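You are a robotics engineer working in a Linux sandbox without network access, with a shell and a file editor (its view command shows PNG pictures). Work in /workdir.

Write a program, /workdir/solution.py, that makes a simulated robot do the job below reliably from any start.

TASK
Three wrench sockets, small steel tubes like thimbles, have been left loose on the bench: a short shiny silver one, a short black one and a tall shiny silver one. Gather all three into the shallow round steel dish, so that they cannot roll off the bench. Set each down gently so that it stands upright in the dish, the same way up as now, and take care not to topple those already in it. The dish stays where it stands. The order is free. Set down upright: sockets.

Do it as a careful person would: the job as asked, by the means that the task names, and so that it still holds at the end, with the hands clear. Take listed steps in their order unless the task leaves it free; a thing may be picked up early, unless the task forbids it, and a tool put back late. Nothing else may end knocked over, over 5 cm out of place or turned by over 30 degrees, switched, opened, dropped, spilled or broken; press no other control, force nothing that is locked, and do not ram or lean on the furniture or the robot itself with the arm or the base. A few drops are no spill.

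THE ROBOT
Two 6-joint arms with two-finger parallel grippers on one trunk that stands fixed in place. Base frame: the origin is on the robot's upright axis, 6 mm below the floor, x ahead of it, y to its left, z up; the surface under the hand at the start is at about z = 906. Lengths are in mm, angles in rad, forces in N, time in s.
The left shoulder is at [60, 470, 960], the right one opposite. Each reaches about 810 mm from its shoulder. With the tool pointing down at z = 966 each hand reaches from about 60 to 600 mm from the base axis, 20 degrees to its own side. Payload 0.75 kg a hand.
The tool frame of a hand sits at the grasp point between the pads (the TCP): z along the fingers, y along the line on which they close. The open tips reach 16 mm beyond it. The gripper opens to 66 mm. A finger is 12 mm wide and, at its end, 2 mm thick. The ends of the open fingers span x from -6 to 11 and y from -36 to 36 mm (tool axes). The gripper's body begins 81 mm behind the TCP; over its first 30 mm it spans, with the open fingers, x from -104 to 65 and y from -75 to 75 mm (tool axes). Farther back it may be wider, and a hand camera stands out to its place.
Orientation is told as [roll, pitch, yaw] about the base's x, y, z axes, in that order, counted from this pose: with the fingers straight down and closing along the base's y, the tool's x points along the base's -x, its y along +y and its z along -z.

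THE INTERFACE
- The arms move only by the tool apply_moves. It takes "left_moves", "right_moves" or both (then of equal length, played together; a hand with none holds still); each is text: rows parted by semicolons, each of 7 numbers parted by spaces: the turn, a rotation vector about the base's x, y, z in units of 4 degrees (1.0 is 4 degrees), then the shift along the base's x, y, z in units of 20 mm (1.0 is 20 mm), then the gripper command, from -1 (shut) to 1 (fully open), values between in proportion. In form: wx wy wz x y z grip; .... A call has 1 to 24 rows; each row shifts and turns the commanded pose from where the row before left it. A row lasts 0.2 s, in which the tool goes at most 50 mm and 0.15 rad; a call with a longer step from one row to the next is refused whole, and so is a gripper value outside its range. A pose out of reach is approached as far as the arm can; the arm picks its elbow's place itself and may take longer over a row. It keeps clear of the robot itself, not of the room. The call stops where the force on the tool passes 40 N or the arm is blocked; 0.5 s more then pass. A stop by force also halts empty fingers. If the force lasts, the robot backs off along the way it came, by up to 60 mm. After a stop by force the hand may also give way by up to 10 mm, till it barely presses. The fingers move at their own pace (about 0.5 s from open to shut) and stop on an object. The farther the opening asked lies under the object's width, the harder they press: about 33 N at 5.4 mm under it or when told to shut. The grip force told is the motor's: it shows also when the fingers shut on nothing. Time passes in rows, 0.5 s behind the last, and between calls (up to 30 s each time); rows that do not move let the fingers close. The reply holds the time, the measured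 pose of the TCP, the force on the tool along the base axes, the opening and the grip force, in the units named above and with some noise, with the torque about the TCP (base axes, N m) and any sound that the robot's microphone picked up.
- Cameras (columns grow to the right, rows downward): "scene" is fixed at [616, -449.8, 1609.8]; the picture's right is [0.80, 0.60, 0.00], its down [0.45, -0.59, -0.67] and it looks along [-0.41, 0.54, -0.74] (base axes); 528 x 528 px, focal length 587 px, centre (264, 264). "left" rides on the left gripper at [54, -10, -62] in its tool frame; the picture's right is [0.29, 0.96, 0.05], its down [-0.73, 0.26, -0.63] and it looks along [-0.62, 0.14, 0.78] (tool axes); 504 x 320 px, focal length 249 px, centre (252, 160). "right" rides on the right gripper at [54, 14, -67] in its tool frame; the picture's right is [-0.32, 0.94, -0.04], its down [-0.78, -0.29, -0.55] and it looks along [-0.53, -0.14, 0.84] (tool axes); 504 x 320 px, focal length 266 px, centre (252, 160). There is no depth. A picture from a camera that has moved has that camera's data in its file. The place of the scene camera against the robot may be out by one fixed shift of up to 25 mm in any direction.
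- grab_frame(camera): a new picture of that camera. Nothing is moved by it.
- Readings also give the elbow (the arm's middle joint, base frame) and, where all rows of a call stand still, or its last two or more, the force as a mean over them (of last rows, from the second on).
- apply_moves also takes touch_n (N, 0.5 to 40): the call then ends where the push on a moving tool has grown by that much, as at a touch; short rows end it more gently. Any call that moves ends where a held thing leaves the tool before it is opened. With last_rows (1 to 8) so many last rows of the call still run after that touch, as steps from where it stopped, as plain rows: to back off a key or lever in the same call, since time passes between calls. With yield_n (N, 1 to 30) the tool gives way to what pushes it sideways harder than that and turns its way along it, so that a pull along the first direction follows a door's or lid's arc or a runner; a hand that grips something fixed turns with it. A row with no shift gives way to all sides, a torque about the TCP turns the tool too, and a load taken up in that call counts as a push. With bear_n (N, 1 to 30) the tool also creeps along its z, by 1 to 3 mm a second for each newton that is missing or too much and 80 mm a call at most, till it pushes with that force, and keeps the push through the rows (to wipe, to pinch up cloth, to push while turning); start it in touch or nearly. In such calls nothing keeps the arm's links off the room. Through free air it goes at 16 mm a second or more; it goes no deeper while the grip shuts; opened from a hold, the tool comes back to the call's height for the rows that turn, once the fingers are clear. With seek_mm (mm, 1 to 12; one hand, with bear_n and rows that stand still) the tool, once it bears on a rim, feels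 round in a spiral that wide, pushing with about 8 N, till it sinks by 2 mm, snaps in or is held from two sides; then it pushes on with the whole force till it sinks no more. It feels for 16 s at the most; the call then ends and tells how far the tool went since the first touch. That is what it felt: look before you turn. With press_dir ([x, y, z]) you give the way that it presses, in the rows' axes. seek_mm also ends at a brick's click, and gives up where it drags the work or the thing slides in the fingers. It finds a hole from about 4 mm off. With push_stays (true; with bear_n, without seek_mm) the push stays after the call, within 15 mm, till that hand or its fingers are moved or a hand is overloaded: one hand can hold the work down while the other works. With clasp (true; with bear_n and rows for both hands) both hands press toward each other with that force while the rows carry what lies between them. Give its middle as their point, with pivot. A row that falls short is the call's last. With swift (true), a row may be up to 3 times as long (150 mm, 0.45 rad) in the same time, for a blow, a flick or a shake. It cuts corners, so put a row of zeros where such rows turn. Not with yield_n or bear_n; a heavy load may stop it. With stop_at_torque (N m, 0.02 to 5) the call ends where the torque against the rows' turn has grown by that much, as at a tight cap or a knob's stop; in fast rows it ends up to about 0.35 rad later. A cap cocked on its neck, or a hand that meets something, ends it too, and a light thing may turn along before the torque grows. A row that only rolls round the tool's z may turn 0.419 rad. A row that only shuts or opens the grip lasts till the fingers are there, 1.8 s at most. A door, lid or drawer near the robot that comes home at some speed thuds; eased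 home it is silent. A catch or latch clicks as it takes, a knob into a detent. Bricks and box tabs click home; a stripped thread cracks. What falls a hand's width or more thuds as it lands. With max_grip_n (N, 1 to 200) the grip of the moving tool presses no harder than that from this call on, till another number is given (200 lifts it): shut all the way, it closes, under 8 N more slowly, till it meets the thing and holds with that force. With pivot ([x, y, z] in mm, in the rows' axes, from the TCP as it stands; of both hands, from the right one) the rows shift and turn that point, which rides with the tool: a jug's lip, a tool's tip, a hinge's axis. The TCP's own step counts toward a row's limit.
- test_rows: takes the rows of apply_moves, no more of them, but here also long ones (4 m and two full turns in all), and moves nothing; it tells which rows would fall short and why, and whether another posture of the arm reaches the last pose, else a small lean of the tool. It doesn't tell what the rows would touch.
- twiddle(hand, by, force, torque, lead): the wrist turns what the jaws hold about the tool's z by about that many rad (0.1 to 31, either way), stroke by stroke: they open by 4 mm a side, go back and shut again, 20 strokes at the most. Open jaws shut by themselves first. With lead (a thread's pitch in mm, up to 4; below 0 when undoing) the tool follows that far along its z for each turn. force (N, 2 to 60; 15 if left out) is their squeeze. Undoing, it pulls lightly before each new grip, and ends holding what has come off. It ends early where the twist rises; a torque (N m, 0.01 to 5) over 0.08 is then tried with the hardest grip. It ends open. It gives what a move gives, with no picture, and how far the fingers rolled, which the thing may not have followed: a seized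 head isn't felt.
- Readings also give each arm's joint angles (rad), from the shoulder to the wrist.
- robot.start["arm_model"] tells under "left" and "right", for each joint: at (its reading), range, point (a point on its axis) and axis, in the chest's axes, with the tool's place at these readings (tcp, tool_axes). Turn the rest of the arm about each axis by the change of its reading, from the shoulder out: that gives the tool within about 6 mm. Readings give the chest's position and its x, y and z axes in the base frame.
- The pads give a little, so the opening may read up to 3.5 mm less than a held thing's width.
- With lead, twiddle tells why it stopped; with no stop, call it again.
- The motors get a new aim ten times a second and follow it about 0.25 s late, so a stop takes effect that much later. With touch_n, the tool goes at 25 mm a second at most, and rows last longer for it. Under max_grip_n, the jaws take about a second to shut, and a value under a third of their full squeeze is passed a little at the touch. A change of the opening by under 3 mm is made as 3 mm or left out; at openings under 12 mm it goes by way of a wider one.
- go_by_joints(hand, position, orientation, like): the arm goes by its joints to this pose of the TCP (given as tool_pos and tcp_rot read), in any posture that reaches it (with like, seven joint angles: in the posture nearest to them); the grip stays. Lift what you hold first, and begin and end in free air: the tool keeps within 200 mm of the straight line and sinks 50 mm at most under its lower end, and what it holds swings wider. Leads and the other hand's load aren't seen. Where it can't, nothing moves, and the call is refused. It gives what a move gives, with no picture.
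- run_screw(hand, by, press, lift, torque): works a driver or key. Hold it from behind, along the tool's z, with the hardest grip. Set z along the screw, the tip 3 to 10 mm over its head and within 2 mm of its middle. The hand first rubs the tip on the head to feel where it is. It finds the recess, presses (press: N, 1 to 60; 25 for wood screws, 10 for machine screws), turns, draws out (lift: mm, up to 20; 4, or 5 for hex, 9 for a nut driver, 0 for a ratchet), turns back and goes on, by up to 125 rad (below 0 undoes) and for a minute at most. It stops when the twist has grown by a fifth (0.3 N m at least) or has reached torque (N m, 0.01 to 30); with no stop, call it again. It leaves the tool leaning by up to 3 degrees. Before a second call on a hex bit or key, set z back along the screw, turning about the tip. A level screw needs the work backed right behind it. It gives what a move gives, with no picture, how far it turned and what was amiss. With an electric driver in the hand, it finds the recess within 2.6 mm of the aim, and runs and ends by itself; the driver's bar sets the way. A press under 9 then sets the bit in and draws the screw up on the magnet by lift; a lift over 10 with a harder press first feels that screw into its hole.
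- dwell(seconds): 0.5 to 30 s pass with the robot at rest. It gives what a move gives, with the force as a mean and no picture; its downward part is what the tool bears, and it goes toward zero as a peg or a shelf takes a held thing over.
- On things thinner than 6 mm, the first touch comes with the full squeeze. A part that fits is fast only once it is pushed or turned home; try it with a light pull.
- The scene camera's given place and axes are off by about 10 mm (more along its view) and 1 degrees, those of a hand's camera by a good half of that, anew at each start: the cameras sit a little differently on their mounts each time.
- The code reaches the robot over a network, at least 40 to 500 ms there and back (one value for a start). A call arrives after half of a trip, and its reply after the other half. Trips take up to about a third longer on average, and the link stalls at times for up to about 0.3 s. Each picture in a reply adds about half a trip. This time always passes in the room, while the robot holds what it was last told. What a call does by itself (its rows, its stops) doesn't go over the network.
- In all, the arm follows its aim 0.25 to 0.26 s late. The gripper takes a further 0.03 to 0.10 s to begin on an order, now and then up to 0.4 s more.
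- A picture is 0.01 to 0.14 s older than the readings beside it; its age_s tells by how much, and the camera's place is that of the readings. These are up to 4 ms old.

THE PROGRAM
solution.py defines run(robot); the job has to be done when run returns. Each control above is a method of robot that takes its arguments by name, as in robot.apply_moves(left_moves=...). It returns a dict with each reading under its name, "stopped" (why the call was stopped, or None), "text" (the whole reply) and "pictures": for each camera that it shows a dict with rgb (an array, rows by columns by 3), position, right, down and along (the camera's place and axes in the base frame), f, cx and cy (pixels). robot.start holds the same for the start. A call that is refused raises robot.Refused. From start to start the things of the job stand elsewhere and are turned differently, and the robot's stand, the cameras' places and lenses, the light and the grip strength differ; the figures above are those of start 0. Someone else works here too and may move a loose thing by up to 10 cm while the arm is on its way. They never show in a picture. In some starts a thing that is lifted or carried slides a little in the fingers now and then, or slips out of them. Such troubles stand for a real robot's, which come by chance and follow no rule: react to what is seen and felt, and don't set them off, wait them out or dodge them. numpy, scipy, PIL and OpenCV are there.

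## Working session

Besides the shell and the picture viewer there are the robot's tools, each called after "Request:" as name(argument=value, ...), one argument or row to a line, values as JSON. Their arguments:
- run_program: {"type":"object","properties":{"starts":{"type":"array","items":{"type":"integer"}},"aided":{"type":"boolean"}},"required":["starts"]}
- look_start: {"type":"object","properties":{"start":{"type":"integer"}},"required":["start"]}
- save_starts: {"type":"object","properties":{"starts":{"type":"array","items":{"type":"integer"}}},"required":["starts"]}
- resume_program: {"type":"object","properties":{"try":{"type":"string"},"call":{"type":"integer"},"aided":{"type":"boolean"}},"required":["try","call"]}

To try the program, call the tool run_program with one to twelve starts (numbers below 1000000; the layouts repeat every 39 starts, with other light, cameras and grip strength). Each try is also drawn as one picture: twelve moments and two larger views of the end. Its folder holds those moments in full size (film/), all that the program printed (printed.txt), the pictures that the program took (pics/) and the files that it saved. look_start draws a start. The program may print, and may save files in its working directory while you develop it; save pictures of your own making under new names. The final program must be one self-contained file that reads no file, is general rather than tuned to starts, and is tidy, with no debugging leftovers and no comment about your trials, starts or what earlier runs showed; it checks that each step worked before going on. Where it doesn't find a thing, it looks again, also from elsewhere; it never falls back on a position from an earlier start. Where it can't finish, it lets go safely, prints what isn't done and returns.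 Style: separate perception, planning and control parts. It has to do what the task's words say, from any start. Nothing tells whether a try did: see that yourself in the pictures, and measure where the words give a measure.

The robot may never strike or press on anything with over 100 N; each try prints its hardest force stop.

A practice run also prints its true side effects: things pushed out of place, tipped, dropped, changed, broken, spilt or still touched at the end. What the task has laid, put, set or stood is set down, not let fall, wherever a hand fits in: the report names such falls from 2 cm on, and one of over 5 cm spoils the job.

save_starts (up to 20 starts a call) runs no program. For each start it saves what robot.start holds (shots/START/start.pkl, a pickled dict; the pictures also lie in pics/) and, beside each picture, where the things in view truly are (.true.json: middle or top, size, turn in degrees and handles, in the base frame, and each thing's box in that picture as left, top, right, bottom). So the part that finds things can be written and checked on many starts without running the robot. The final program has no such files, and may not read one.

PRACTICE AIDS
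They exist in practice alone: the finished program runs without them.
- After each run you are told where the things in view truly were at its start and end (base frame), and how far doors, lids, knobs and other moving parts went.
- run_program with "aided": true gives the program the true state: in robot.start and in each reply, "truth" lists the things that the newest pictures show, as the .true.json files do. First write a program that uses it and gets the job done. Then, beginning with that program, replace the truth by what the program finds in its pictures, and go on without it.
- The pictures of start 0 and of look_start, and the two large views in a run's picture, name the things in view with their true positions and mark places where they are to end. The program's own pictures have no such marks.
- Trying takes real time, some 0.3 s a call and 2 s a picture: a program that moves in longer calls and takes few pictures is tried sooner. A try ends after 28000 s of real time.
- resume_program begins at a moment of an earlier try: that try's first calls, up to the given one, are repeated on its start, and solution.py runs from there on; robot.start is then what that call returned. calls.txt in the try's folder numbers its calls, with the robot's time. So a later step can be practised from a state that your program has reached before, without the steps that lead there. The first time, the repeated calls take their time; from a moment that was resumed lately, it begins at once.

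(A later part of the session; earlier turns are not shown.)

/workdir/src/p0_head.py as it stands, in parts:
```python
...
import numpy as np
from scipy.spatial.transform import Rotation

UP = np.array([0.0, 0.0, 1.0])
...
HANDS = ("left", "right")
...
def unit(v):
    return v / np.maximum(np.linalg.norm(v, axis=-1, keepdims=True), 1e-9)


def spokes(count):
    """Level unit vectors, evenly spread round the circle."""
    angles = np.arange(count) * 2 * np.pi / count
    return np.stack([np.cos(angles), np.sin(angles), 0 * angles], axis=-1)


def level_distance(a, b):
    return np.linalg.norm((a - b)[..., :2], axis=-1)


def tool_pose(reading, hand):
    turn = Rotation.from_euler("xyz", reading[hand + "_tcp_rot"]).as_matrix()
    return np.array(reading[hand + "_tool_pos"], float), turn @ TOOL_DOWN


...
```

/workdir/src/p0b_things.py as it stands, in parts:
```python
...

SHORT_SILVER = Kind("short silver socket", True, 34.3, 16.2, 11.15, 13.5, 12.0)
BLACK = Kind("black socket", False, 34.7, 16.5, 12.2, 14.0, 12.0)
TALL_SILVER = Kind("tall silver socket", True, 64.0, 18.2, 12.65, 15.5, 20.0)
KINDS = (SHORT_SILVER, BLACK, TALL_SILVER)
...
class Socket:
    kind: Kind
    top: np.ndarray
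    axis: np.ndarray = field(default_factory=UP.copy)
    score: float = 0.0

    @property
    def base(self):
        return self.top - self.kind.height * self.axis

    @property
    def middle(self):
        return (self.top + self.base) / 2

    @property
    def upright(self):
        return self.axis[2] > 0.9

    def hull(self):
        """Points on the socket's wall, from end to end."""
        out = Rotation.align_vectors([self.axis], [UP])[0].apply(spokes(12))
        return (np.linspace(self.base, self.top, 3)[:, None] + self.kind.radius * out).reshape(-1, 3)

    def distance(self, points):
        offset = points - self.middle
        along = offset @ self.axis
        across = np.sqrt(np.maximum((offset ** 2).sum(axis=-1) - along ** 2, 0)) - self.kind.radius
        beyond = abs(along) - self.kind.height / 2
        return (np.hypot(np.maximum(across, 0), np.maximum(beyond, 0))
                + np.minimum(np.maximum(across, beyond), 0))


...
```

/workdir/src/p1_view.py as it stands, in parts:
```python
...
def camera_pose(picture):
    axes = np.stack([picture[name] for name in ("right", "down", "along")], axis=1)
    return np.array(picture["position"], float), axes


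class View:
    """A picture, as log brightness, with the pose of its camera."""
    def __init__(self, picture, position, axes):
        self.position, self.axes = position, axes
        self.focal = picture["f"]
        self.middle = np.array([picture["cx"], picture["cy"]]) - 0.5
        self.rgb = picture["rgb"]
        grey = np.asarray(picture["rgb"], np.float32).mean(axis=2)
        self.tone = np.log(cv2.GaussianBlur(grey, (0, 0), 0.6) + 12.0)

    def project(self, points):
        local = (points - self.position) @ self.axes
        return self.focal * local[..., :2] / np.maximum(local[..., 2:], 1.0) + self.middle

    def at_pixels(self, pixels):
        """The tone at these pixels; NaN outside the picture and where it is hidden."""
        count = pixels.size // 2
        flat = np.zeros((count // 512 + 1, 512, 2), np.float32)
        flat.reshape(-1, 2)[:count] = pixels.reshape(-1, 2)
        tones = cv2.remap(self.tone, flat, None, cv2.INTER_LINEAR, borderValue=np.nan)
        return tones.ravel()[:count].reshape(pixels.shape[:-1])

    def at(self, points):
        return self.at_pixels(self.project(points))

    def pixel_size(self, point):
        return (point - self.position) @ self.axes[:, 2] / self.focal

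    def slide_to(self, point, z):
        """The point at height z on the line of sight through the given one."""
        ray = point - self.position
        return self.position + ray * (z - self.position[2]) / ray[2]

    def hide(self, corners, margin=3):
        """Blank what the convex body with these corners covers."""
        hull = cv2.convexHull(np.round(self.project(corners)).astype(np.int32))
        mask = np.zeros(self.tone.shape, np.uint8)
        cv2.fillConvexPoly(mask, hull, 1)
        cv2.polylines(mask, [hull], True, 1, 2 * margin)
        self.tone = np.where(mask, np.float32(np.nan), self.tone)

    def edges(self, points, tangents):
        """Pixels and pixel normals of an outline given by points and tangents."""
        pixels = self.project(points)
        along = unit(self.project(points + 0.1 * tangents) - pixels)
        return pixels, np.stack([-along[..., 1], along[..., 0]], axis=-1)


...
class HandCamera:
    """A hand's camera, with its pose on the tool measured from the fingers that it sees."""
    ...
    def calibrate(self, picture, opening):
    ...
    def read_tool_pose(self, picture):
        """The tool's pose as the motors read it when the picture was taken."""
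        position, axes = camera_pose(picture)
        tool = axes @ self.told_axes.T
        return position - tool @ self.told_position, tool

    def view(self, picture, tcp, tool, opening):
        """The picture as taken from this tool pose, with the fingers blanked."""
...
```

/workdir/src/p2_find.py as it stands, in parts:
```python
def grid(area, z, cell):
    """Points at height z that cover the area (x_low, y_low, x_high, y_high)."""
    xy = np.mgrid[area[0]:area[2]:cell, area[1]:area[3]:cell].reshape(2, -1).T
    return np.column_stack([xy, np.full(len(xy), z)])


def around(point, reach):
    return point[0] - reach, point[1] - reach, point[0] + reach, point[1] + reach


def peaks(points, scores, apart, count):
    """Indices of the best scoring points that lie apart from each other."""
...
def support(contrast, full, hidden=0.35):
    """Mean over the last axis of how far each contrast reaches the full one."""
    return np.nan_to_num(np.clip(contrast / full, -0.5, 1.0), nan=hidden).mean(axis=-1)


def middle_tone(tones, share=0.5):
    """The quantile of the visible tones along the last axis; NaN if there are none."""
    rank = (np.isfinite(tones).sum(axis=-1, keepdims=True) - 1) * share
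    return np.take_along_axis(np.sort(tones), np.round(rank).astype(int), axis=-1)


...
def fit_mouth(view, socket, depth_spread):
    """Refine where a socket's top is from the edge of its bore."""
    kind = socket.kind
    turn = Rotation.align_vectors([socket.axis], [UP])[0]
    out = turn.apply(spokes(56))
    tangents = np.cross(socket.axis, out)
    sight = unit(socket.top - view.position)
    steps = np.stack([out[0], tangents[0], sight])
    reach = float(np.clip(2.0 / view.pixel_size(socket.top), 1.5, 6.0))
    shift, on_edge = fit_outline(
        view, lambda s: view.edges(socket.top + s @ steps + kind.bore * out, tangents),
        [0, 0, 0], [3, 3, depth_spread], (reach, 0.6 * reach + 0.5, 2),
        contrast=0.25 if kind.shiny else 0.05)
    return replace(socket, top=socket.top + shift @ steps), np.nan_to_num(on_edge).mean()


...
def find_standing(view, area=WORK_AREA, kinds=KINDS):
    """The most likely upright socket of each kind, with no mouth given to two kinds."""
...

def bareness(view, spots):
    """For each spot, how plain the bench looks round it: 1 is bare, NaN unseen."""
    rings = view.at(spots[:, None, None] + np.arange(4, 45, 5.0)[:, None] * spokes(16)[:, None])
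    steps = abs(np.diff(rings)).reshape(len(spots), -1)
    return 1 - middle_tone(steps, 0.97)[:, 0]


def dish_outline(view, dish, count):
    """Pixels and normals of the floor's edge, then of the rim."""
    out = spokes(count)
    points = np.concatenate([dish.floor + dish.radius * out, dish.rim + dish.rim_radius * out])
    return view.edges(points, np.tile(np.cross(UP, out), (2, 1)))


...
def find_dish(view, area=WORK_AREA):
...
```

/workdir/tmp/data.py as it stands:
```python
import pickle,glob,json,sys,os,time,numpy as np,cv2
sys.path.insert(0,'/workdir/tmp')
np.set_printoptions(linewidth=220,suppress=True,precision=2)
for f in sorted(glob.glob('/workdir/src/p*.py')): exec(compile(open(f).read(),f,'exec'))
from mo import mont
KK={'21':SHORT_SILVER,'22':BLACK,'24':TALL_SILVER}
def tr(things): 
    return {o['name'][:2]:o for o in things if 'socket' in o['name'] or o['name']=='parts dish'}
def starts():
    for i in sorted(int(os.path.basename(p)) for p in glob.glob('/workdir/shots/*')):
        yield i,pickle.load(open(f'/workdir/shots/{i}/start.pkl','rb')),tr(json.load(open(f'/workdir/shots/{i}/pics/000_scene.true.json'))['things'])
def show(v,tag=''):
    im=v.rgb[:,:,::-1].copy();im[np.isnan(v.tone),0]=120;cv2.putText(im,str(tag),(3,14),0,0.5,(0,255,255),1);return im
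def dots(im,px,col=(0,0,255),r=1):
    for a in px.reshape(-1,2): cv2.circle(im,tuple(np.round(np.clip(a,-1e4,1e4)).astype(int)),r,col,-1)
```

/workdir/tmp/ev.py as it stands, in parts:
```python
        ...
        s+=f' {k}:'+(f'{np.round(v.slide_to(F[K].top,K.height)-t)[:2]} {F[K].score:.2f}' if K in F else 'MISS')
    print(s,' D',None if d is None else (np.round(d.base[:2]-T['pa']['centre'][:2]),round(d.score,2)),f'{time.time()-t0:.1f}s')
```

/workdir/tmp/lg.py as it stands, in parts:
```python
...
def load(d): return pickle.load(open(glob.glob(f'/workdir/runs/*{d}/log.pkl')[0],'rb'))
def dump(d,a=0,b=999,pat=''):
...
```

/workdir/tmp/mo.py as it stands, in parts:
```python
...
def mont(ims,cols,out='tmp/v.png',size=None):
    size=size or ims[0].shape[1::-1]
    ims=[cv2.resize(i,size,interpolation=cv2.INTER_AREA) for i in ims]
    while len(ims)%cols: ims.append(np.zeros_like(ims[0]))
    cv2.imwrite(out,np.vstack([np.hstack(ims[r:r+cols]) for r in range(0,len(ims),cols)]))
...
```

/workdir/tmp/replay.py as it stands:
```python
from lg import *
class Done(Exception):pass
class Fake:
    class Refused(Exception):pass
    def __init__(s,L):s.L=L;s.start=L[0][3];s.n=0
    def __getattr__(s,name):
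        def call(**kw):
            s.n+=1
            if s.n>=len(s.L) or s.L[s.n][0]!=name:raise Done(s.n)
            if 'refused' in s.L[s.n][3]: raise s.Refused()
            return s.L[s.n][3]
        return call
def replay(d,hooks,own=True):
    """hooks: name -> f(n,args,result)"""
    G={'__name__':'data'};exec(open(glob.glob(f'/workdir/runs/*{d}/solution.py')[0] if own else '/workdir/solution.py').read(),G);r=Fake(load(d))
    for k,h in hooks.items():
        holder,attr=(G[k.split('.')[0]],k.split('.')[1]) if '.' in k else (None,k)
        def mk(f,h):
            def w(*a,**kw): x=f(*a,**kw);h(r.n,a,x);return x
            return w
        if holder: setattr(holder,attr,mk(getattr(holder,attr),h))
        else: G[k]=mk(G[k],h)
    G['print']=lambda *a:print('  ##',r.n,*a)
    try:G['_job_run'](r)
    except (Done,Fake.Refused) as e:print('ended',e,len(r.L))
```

View /workdir/tmp/v.png

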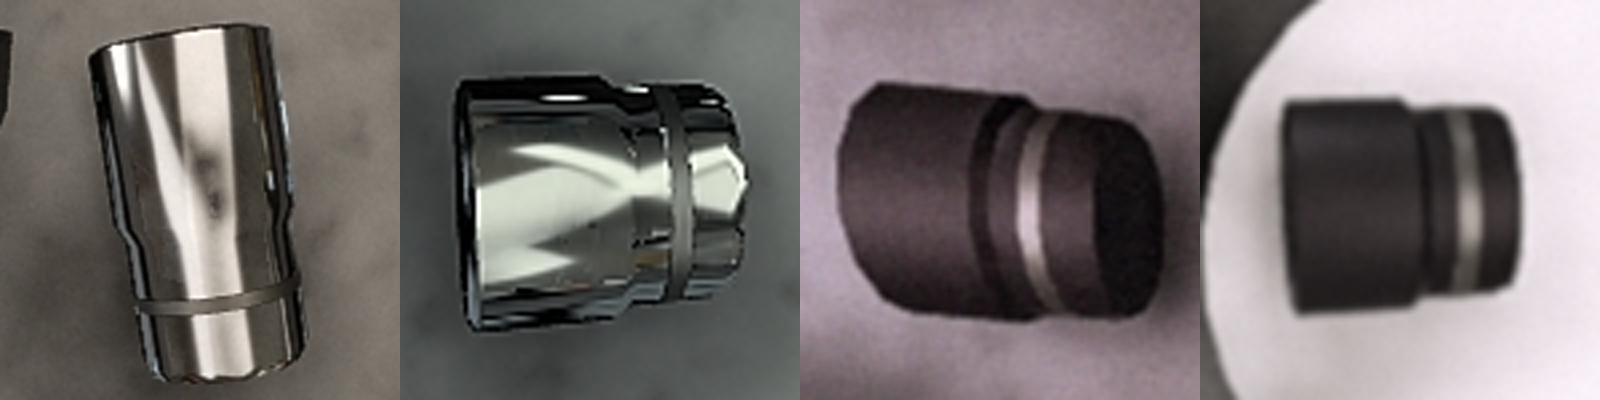

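```bash
cd /workdir && cp -r src src_v1 && cat > src/p2b_toppled.py <<'EOF'


def silhouette(view, kind, middles, axes):
    """Pixels and outward normals of the outline that a socket has in each of these poses."""
    sight = view.position - middles
    side = unit(np.cross(axes, sight))
    frames = np.stack(np.broadcast_arrays(axes, np.cross(side, axes), side), axis=1)
    eyes = (frames[:, :2] @ sight[..., None])[..., 0] @ [1, 1j]
    corners = kind.height * np.array([0.5, -0.04, -0.5]) + 1j * np.array([kind.radius] * 2 + [kind.foot])
    corners = np.concatenate([corners, corners.conj()])
    bearings = np.angle(1 - corners / eyes[:, None])
    ends = corners[np.stack([bearings.argmin(axis=1), bearings.argmax(axis=1)], axis=1)]
    ends, arc = np.repeat(ends, 7, axis=1), np.tile(np.linspace(-1.0, 1.0, 7), 2)
    caps = np.stack([ends.real, ends.imag * np.cos(arc), ends.imag * np.sin(arc)], axis=-1)
    flanks = np.array([(share * kind.height, 0, way * (kind.radius if share > 0 else kind.foot))
                       for share in (0.42, 0.29, 0.16, 0.03, -0.16, -0.25, -0.34, -0.43)
                       for way in (1, -1)])
    tangents = np.concatenate([np.stack([0 * arc, -np.sin(arc), np.cos(arc)], axis=-1),
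                               np.tile([1, 0, 0], (len(flanks), 1))])
    points = middles[:, None] + np.concatenate([caps @ frames, flanks @ frames], axis=1)
    pixels, normals = view.edges(points, tangents @ frames)
    normals *= np.sign(((pixels - view.project(middles)[:, None]) * normals).sum(-1, keepdims=True))
    pixels[eyes.imag < 2 * kind.radius, len(arc):] = -100
    return pixels, normals


def toppled_scores(view, kind, middles, axes, grain):
    """How much the picture looks like a socket in each pose, to within about grain mm."""
    pixels, normals = silhouette(view, kind, middles, axes)
    step = normals * np.maximum(grain / view.pixel_size(middles), 1.0)[:, None, None]
    deep, inner, outer, far = (view.at_pixels(pixels + n * step) for n in (-2.2, -1, 1.2, 3.2))
    centres = view.project(middles)[:, None]
    body = np.concatenate([view.at_pixels(centres + share * (pixels - centres))
                           for share in (0.3, 0.8)], axis=1)
    if kind.shiny:
        edge = np.maximum(abs(inner - outer), 0.5 * abs(deep - outer)) - abs(outer - far)
        finish = np.minimum(middle_tone(body, 0.92) - middle_tone(body, 0.08),
                            middle_tone(body, 0.92) - middle_tone(far) + 0.9) / 0.7
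    else:
        edge = outer - np.maximum(inner, deep) - 0.5 * abs(outer - far)
        finish = (middle_tone(far) - middle_tone(body, 0.8)) / 0.4
    return support(np.tanh(edge / 0.35), 1.0, 0.3) * support(finish, 1.0, 0.0).clip(0)


def resting_axes(headings):
    """Axes of lying sockets; they slope a little, as the foot is the narrower end."""
    return unit(np.stack([np.cos(headings), np.sin(headings), 0.09 + 0 * headings], axis=-1))


def fit_toppled(view, socket):
    """The best match, with its score, close to this pose of a lying or upturned socket."""
    kind, middle = socket.kind, socket.middle
    heading = np.arctan2(socket.axis[1], socket.axis[0])
    ways = np.array([[1, 0, 0], [0, 1, 0], 3 * unit(middle - view.position)])
    trials = np.array(list(itertools.product((0, -1, 1), repeat=4)))
    for step in (2, 2, 1.5, 1.5, 1, 1, 0.6, 0.6, 0.3, 0.3):
        middles = middle + step * trials[:, :3] @ ways
        headings = heading + step * trials[:, 3] * 2 / kind.height
        axes = resting_axes(headings) if socket.lying else np.tile(-UP, (len(trials), 1))
        scores = toppled_scores(view, kind, middles, axes, max(0.7 * step, 0.55))
        best = scores.argmax()
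        middle, heading = middles[best], headings[best]
    return Socket(kind, middle + kind.height / 2 * axes[best], axes[best], scores[best])


def find_toppled(view, kind, area, ground=0.0):
    """Scored sockets of this kind that lie or stand on their mouth in the area, best first."""
    middles = grid(area, ground + kind.radius, 3.0)
    tones = view.at(middles[:, None] + np.concatenate([r * spokes(7) for r in (4, 13, 26)]))
    middles = middles[(middle_tone(tones, 0.9) - middle_tone(tones, 0.1))[:, 0] > 0.4]
    if not len(middles):
        return []
    axes = resting_axes(np.radians(np.arange(0, 360, 15)))
    scores = np.array([toppled_scores(view, kind, middles, axis, 1.8) for axis in axes])
    guesses = [(middles[i], axes[scores[:, i].argmax() - half_turn])
               for i in peaks(middles, scores.max(axis=0), 5, 6) for half_turn in (0, 12)]
    middles = middles + (kind.height / 2 - kind.radius) * UP
    guesses += [(middles[i], -UP)
                for i in peaks(middles, toppled_scores(view, kind, middles, -UP, 1.8), 20, 2)]
    found = [fit_toppled(view, Socket(kind, middle + kind.height / 2 * axis, axis))
             for middle, axis in guesses]
    return sorted(found, key=lambda socket: -socket.score)
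EOF
python3 - <<'EOF'
import re
p='/workdir/src/p0b_things.py';s=open(p).read()
s=s.replace('''    def hull(self):''','''    @property
    def lying(self):
        return abs(self.axis[2]) < 0.5

    def hull(self):''')
s=s.replace('11.15, 13.5','11.15, 14.0').replace('12.2, 14.0','12.2, 14.4').replace('12.65, 15.5','12.65, 16.1')
open(p,'w').write(s)
EOF
cat > tmp/mkly.py <<'EOF'
from lg import *
# collect views with toppled sockets: (tag, view, kind, true centre, ground)
out=[]
for d in sys.argv[1:]:
    L=load(d);st=L[0][3];T0=tr(st['truth']);bz=T0['24']['centre'][2]-32
    cams={}
    for h in HANDS:
        cams[h]=HandCamera(st['pictures'][h],*tool_pose(st,h));cams[h].calibrate(st['pictures'][h],66)
    W={h:66 for h in HANDS};T=dict(T0);seen={}
    for n,(name,stk,kw,r) in enumerate(L):
        for h in HANDS: W[h]=r.get(h+'_gripper_width',W[h])
        if name!='grab_frame':continue
        T2=tr(r['truth']);T.update(T2);c=kw['camera'];p=r['pictures'][c]
        for k,o in T2.items():
            if k=='pa' or o['tilt']<60 or o['centre'][2]>bz+45:continue
            ctr=np.array(o['centre'])-bz*UP
            if c=='scene':
                if (k,*ctr) in seen: continue
                seen[(k,*ctr)]=1
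                pos,ax=camera_pose(p);v=View(p,pos-bz*UP,ax)
            else:
                tcp,tool=cams[c].read_tool_pose(p);v=cams[c].view(p,tcp-bz*UP,tool,W[c])
            if np.isnan(v.at(ctr+18*spokes(8))).sum()>1:continue
            g=4.5 if level_distance(ctr,np.array(T['pa']['centre']))<55 else 0
            out.append((f'{d[:3]}_{d[9:]} {n}{c[0]} {k}',v.__dict__,k,ctr,g,o['tilt']))
pickle.dump(out,open('ly.pkl','wb'));print(len(out))
EOF
cat > tmp/evly.py <<'EOF'
from lg import *
ims=[];which=sys.argv[1]
for tag,vd,k,ctr,g,tilt in pickle.load(open('ly.pkl','rb')):
    if (tag.split()[1][-1]=='s')!=(which=='s'):continue
    v=View.__new__(View);v.__dict__=vd;t0=time.time()
    F=find_toppled(v,KK[k],around(ctr,200 if which=='s' else 45),g)
    if not F: print(tag,'none');continue
    e=lambda s:level_distance(v.slide_to(s.middle,ctr[2]),ctr)
    b=F[0];o=[s for s in F if level_distance(v.slide_to(s.middle,16),v.slide_to(b.middle,16))>25];alt=[s for s in F if s.axis@b.axis<0.8 and all(s is not x for x in o)]
    print(tag,f'{b.score:.2f} err {e(b):.0f} dz {b.middle[2]-ctr[2]:.0f}','' if b.lying==(tilt<120) else 'WRONG',f'alt {alt[0].score:.2f}' if alt else '',f'other {o[0].score:.2f}' if o else '',f'{time.time()-t0:.1f}s')
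    c=v.project(b.middle);h=(KK[k].height*.5+14)/v.pixel_size(b.middle);Z=80/h
    M=np.array([[Z,0,80-Z*c[0]],[0,Z,80-Z*c[1]]]);im=cv2.warpAffine(v.rgb[:,:,::-1].copy(),M,(160,160))
    dots(im,(silhouette(v,KK[k],b.middle[None],b.axis)[0]-c)*Z+80);dots(im,(v.project(b.top)-c)*Z+80,(0,255,0),3)
    cv2.putText(im,tag,(2,10),0,0.38,(0,255,255),1);ims.append(im)
mont(ims,9,'v.png')
EOF
cd tmp && python3 mkly.py 009_start40 009_start42 009_start45 009_start49 009_start50 009_start51 009_start55 008_start13 008_start15 008_start18 007_start15 && python3 evly.py s
```

```text
97
009_40 60s 24 0.78 err 9 dz 8  alt 0.70 other 0.63 0.8s
009_42 55s 22 0.86 err 37 dz 20  alt 0.72 other 0.79 1.2s
009_42 92s 24 0.89 err 34 dz 18  alt 0.84 other 0.55 0.9s
009_45 56s 22 0.91 err 8 dz 28  alt 0.70 other 0.50 0.7s
009_49 62s 24 0.70 err 11 dz 11  alt 0.63 other 0.57 1.0s
009_49 107s 22 0.98 err 10 dz 26  alt 0.87 other 0.54 1.0s
009_50 35s 21 0.78 err 10 dz 4  alt 0.60 other 0.52 0.6s
009_50 77s 22 0.99 err 12 dz 15  alt 0.98 other 0.48 0.9s
009_51 70s 22 0.84 err 23 dz 19  alt 0.65 other 0.59 1.3s
009_55 90s 22 0.97 err 4 dz -2  alt 0.73 other 0.49 0.7s
008_13 75s 22 0.93 err 13 dz -8  alt 0.82 other 0.49 1.1s
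008_13 126s 22 0.92 err 15 dz -15  alt 0.78 other 0.53 0.9s
008_15 72s 21 0.81 err 29 dz 9  alt 0.80 other 0.68 1.0s
008_15 76s 21 0.77 err 28 dz -4  alt 0.72 other 0.60 0.8s
008_18 32s 21 0.83 err 25 dz 23  alt 0.80 other 0.74 1.1s
007_15 139s 24 0.72 err 27 dz -4  alt 0.65 other 0.56 0.6s
```

View /workdir/tmp/v.png

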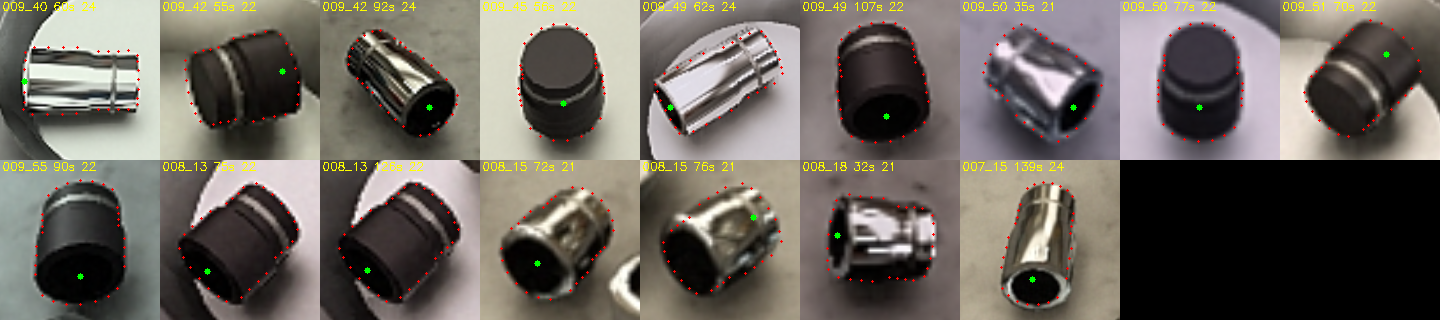

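```bash
cd /workdir/tmp && python3 evly.py h | sed 's/ [0-9.]*s$//; s/^00._//' | paste - - | column -t -s$'\t'
```

```text
bash: column: command not found
```

View /workdir/tmp/v.png

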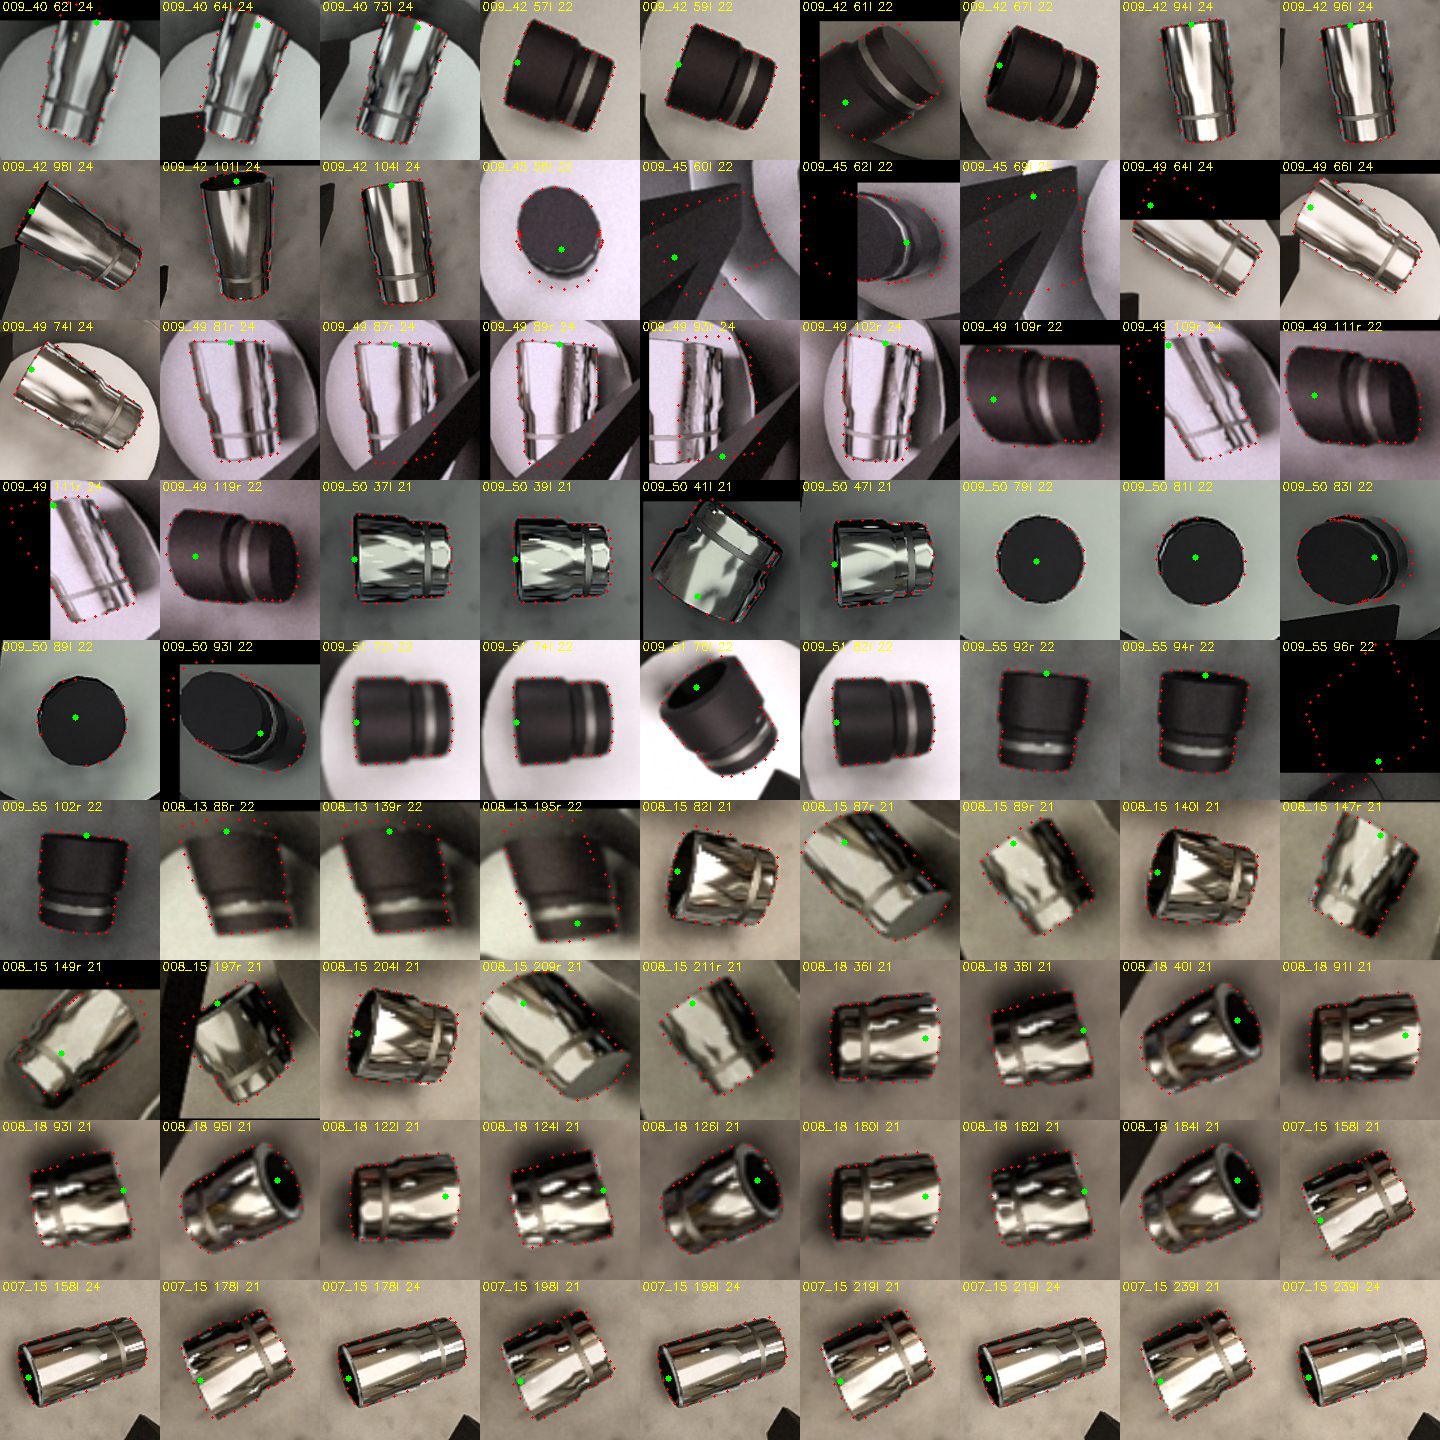

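```bash
cd /workdir/tmp && python3 evly.py h | sed 's/ [0-9.]*s$//; s/^00._//; s/other/o/; s/err/e/' | paste - - - 
```

```text
40 62l 24 0.54 e 2 dz -8  alt 0.53 o 0.44	40 64l 24 0.67 e 1 dz 1  alt 0.51 o 0.39	40 73l 24 0.77 e 1 dz 3  alt 0.57 o 0.37
42 57l 22 0.96 e 5 dz -3  alt 0.75 	42 59l 22 0.96 e 2 dz -2  alt 0.68 o 0.36	42 61l 22 0.45 e 2 dz 1  alt 0.39 o 0.15
42 67l 22 0.93 e 0 dz -1  alt 0.60 o 0.41	42 94l 24 0.79 e 7 dz -7  alt 0.61 	42 96l 24 0.75 e 5 dz -5  alt 0.47 o 0.48
42 98l 24 0.68 e 3 dz -5  alt 0.53 o 0.41	42 101l 24 0.72 e 4 dz -3  alt 0.62 o 0.38	42 104l 24 0.79 e 1 dz -3  alt 0.51 o 0.46
45 58l 22 0.71 e 12 dz 22  alt 0.45 o 0.28	45 60l 22 0.40 e 49 dz 9 WRONG alt 0.38 o 0.35	45 62l 22 0.42 e 12 dz 16  alt 0.42 o 0.40
45 69l 22 0.37 e 52 dz -6 WRONG alt 0.35 o 0.34	49 64l 24 0.57 e 10 dz 2  alt 0.48 o 0.40	49 66l 24 0.70 e 7 dz 3  alt 0.41 o 0.41
49 74l 24 0.80 e 4 dz 3  alt 0.53 o 0.30	49 81r 24 0.79 e 3 dz -5  alt 0.56 o 0.52	49 87r 24 0.62 e 4 dz -3  alt 0.45 o 0.37
49 89r 24 0.60 e 8 dz -2  alt 0.41 o 0.39	49 93r 24 0.47 e 18 dz -7  alt 0.41 o 0.35	49 102r 24 0.73 e 7 dz -7  alt 0.49 o 0.42
49 109r 22 0.80 e 9 dz 4  alt 0.54 o 0.31	49 109r 24 0.56 e 0 dz -1  alt 0.49 o 0.49	49 111r 22 0.89 e 10 dz 5  alt 0.53 
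49 111r 24 0.57 e 4 dz -2  alt 0.47 o 0.47	49 119r 22 0.85 e 12 dz 5  alt 0.50 o 0.34	50 37l 21 0.88 e 10 dz 12  alt 0.69 
50 39l 21 0.79 e 6 dz 15  alt 0.68 	50 41l 21 0.67 e 6 dz 6  alt 0.53 o 0.40	50 47l 21 0.80 e 1 dz 8  alt 0.64 
50 79l 22 0.62 e 11 dz 11  alt 0.39 o 0.35	50 81l 22 0.61 e 7 dz 12  alt 0.40 o 0.36	50 83l 22 0.55 e 5 dz 17  alt 0.44 o 0.32
50 89l 22 0.57 e 1 dz 12  alt 0.42 o 0.30	50 93l 22 0.59 e 7 dz 23  alt 0.52 o 0.41	51 72l 22 0.95 e 4 dz -5  alt 0.76 o 0.16
51 74l 22 0.95 e 4 dz -3  alt 0.69 o 0.38	51 76l 22 0.79 e 3 dz -2  alt 0.69 o 0.34	51 82l 22 0.91 e 4 dz -1  alt 0.64 o 0.41
55 92r 22 0.93 e 6 dz -0  alt 0.74 	55 94r 22 0.91 e 6 dz -1  alt 0.73 o 0.05	55 96r 22 0.30 e 41 dz -5  alt 0.30 o 0.12
55 102r 22 0.88 e 3 dz -0  alt 0.61 o 0.05	13 88r 22 0.54 e 9 dz 3  alt 0.45 o 0.36	13 139r 22 0.54 e 8 dz -5  alt 0.45 
13 195r 22 0.49 e 10 dz -10  alt 0.47 	15 82l 21 0.83 e 15 dz -1  alt 0.54 o 0.36	15 87r 21 0.67 e 13 dz -6  alt 0.58 o 0.33
15 89r 21 0.75 e 6 dz -5  alt 0.70 o 0.26	15 140l 21 0.80 e 16 dz -2  alt 0.56 o 0.34	15 147r 21 0.81 e 7 dz -3  alt 0.67 o 0.33
15 149r 21 0.66 e 14 dz -2 WRONG alt 0.56 	15 197r 21 0.67 e 3 dz 6  alt 0.54 o 0.45	15 204l 21 0.80 e 16 dz 1  alt 0.59 o 0.36
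15 209r 21 0.69 e 13 dz -4  alt 0.57 o 0.37	15 211r 21 0.80 e 6 dz -6  alt 0.71 o 0.39	18 36l 21 0.87 e 13 dz -14  alt 0.75 
18 38l 21 0.81 e 3 dz 2  alt 0.68 	18 40l 21 0.85 e 11 dz -5  alt 0.75 o 0.41	18 91l 21 0.91 e 13 dz -13  alt 0.75 
18 93l 21 0.78 e 2 dz 1  alt 0.68 	18 95l 21 0.87 e 11 dz -6  alt 0.74 	18 122l 21 0.89 e 12 dz -12  alt 0.73 
18 124l 21 0.77 e 3 dz 1  alt 0.68 	18 126l 21 0.88 e 10 dz -6  alt 0.74 	18 180l 21 0.91 e 13 dz -11  alt 0.74 
18 182l 21 0.73 e 3 dz 5  alt 0.69 	18 184l 21 0.84 e 11 dz -7  alt 0.73 	15 158l 21 0.79 e 9 dz -1  alt 0.48 
15 158l 24 0.89 e 8 dz -11  alt 0.62 	15 178l 21 0.79 e 9 dz -2  alt 0.67 	15 178l 24 0.91 e 8 dz -11  alt 0.68 
15 198l 21 0.79 e 9 dz -0  alt 0.53 	15 198l 24 0.91 e 9 dz -11  alt 0.66 	15 219l 21 0.84 e 9 dz -1  alt 0.68 o 0.23
15 219l 24 0.91 e 8 dz -11  alt 0.68 	15 239l 21 0.82 e 8 dz -2  alt 0.66 	15 239l 24 0.87 e 8 dz -10  alt 0.62 
```

```bash
cd /workdir && python3 - <<'EOF'
p='/workdir/src/p0b_things.py';s=open(p).read()
s=s.replace('''    def hull(self):
        """Points on the socket's wall, from end to end."""
        out = Rotation.align_vectors([self.axis], [UP])[0].apply(spokes(12))
        return (np.linspace(self.base, self.top, 3)[:, None] + self.kind.radius * out).reshape(-1, 3)
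''','''    @property
    def grip_point(self):
        return self.top - self.kind.grip_depth * self.axis

    def above(self, gap):
        """The point over the grip point that clears the socket by this gap."""
        return np.array([*self.grip_point[:2], self.hull()[:, 2].max() + gap])

    def hull(self):
        """Points on the socket's wall, from end to end."""
        ring = self.kind.radius * turn_to(self.axis).apply(spokes(12))
        return (np.linspace(self.base, self.top, 3)[:, None] + ring).reshape(-1, 3)
''')
s=s.replace('''    def distance(self, points):
        """From each point to the dish's wall."""''','''    def hull(self):
        return np.concatenate([self.base + self.radius * spokes(16),
                               self.rim + self.rim_radius * spokes(16)])

    def distance(self, points):
        """From each point to the dish's wall."""''')
s+='''

class Clutter:
    """The other things on the bench, known by the cells they cover and taken as equally high."""
    HEIGHT = 70.0

    def __init__(self, cells):
        self.cells = KDTree(cells[:, :2])

    def distance(self, points):
        aside = self.cells.query(points[..., :2], distance_upper_bound=80)[0]
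        return np.hypot(np.minimum(aside, 80), np.maximum(points[..., 2] - self.HEIGHT, 0))
'''
open(p,'w').write(s)

p='/workdir/src/p0_head.py';s=open(p).read()
s=s.replace('''from scipy.spatial.transform''','''from scipy.spatial import KDTree
from scipy.spatial.transform''')
s=s.replace('''def level_distance''','''def turn_to(axis):
    """A turn that brings the upright onto this axis."""
    return Rotation.from_euler("yz", [np.arctan2(np.hypot(*axis[:2]), axis[2]),
                                      np.arctan2(axis[1], axis[0])])


def level_distance''')
open(p,'w').write(s)

p='/workdir/src/p2_find.py';s=open(p).read()
a=s.index('def bareness');b=s.index('def dish_outline')
s=s[:a]+s[b:]
s=s.replace('''    turn = Rotation.align_vectors([socket.axis], [UP])[0]
    out = turn.apply(spokes(56))
''','''    out = turn_to(socket.axis).apply(spokes(56))
''')
s+='''

def find_clutter(view):
    """Whatever breaks the plain look of the bench behind its front edge."""
    cells = grid((330, -520, 800, 520), 0.0, 6.0)
    tones = view.at(cells[:, None] + np.concatenate([4 * spokes(5), 8 * spokes(11)]))
    contrast = (middle_tone(tones, 0.85) - middle_tone(tones, 0.15))[:, 0]
    return Clutter(cells[contrast > 0.5])
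'''
open(p,'w').write(s)

p='/workdir/src/p1_view.py';s=open(p).read()
s=s.replace('''        self.rgb = picture["rgb"]
''','')
open(p,'w').write(s)
p='/workdir/tmp/data.py';s=open(p).read()
s+='''def _keep_rgb(V):
    old=V.__init__
    def init(self,picture,*a): old(self,picture,*a);self.rgb=picture['rgb']
    V.__init__=init
_keep_rgb(View)
'''
open(p,'w').write(s)
p='/workdir/tmp/replay.py';s=open(p).read()
s=s.replace(";r=Fake(load(d))",";r=Fake(load(d));import data;data._keep_rgb(G['View'])")
open(p,'w').write(s)
EOF
cd tmp && cat > cl.py <<'EOF'
from lg import *
ims=[];F=[]
for d in sorted(glob.glob('/workdir/runs/00[78]*'))[::2]+['009_start50']:
    L=load(os.path.basename(d));T=tr(L[0][3]['truth']);bz=T['24']['centre'][2]-32
    p=next(e[3]['pictures']['scene'] for e in L[1:] if e[2].get('camera')=='scene')
    pos,ax=camera_pose(p);v=View(p,pos-bz*UP,ax);dish=find_dish(v);S=find_standing(v)
    sh=np.array([*T['pa']['centre'][:2],0])-dish.base
    for t in [dish,*S.values()]:v.hide(t.hull(),10)
    v.position=v.position+sh
    c=find_clutter(v);im=show(v,d[-11:]);P=c.cells.data;dots(im,v.project(np.c_[P,0*P[:,0]]),(0,255,0));ims.append(cv2.resize(im,(380,380),interpolation=cv2.INTER_AREA))
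    f=[e[3][h+'_grasp_force'] for e in L if 'carry' in e[1] for h in HANDS if h+'_moves' in e[2] and 'refused' not in e[3]]
    if f:F.append((min(f),float(np.median(f))))
mont(ims,4,'v.png');print(F)
EOF
python3 cl.py
```

```text
[(32.2, 32.9), (32.0, 33.0), (26.0, 33.1), (27.4, 27.9), (27.4, 27.95), (32.6, 33.1), (32.6, 33.2), (29.4, 29.9), (32.2, 32.9), (25.4, 32.5), (32.4, 32.6), (22.1, 22.3)]
```

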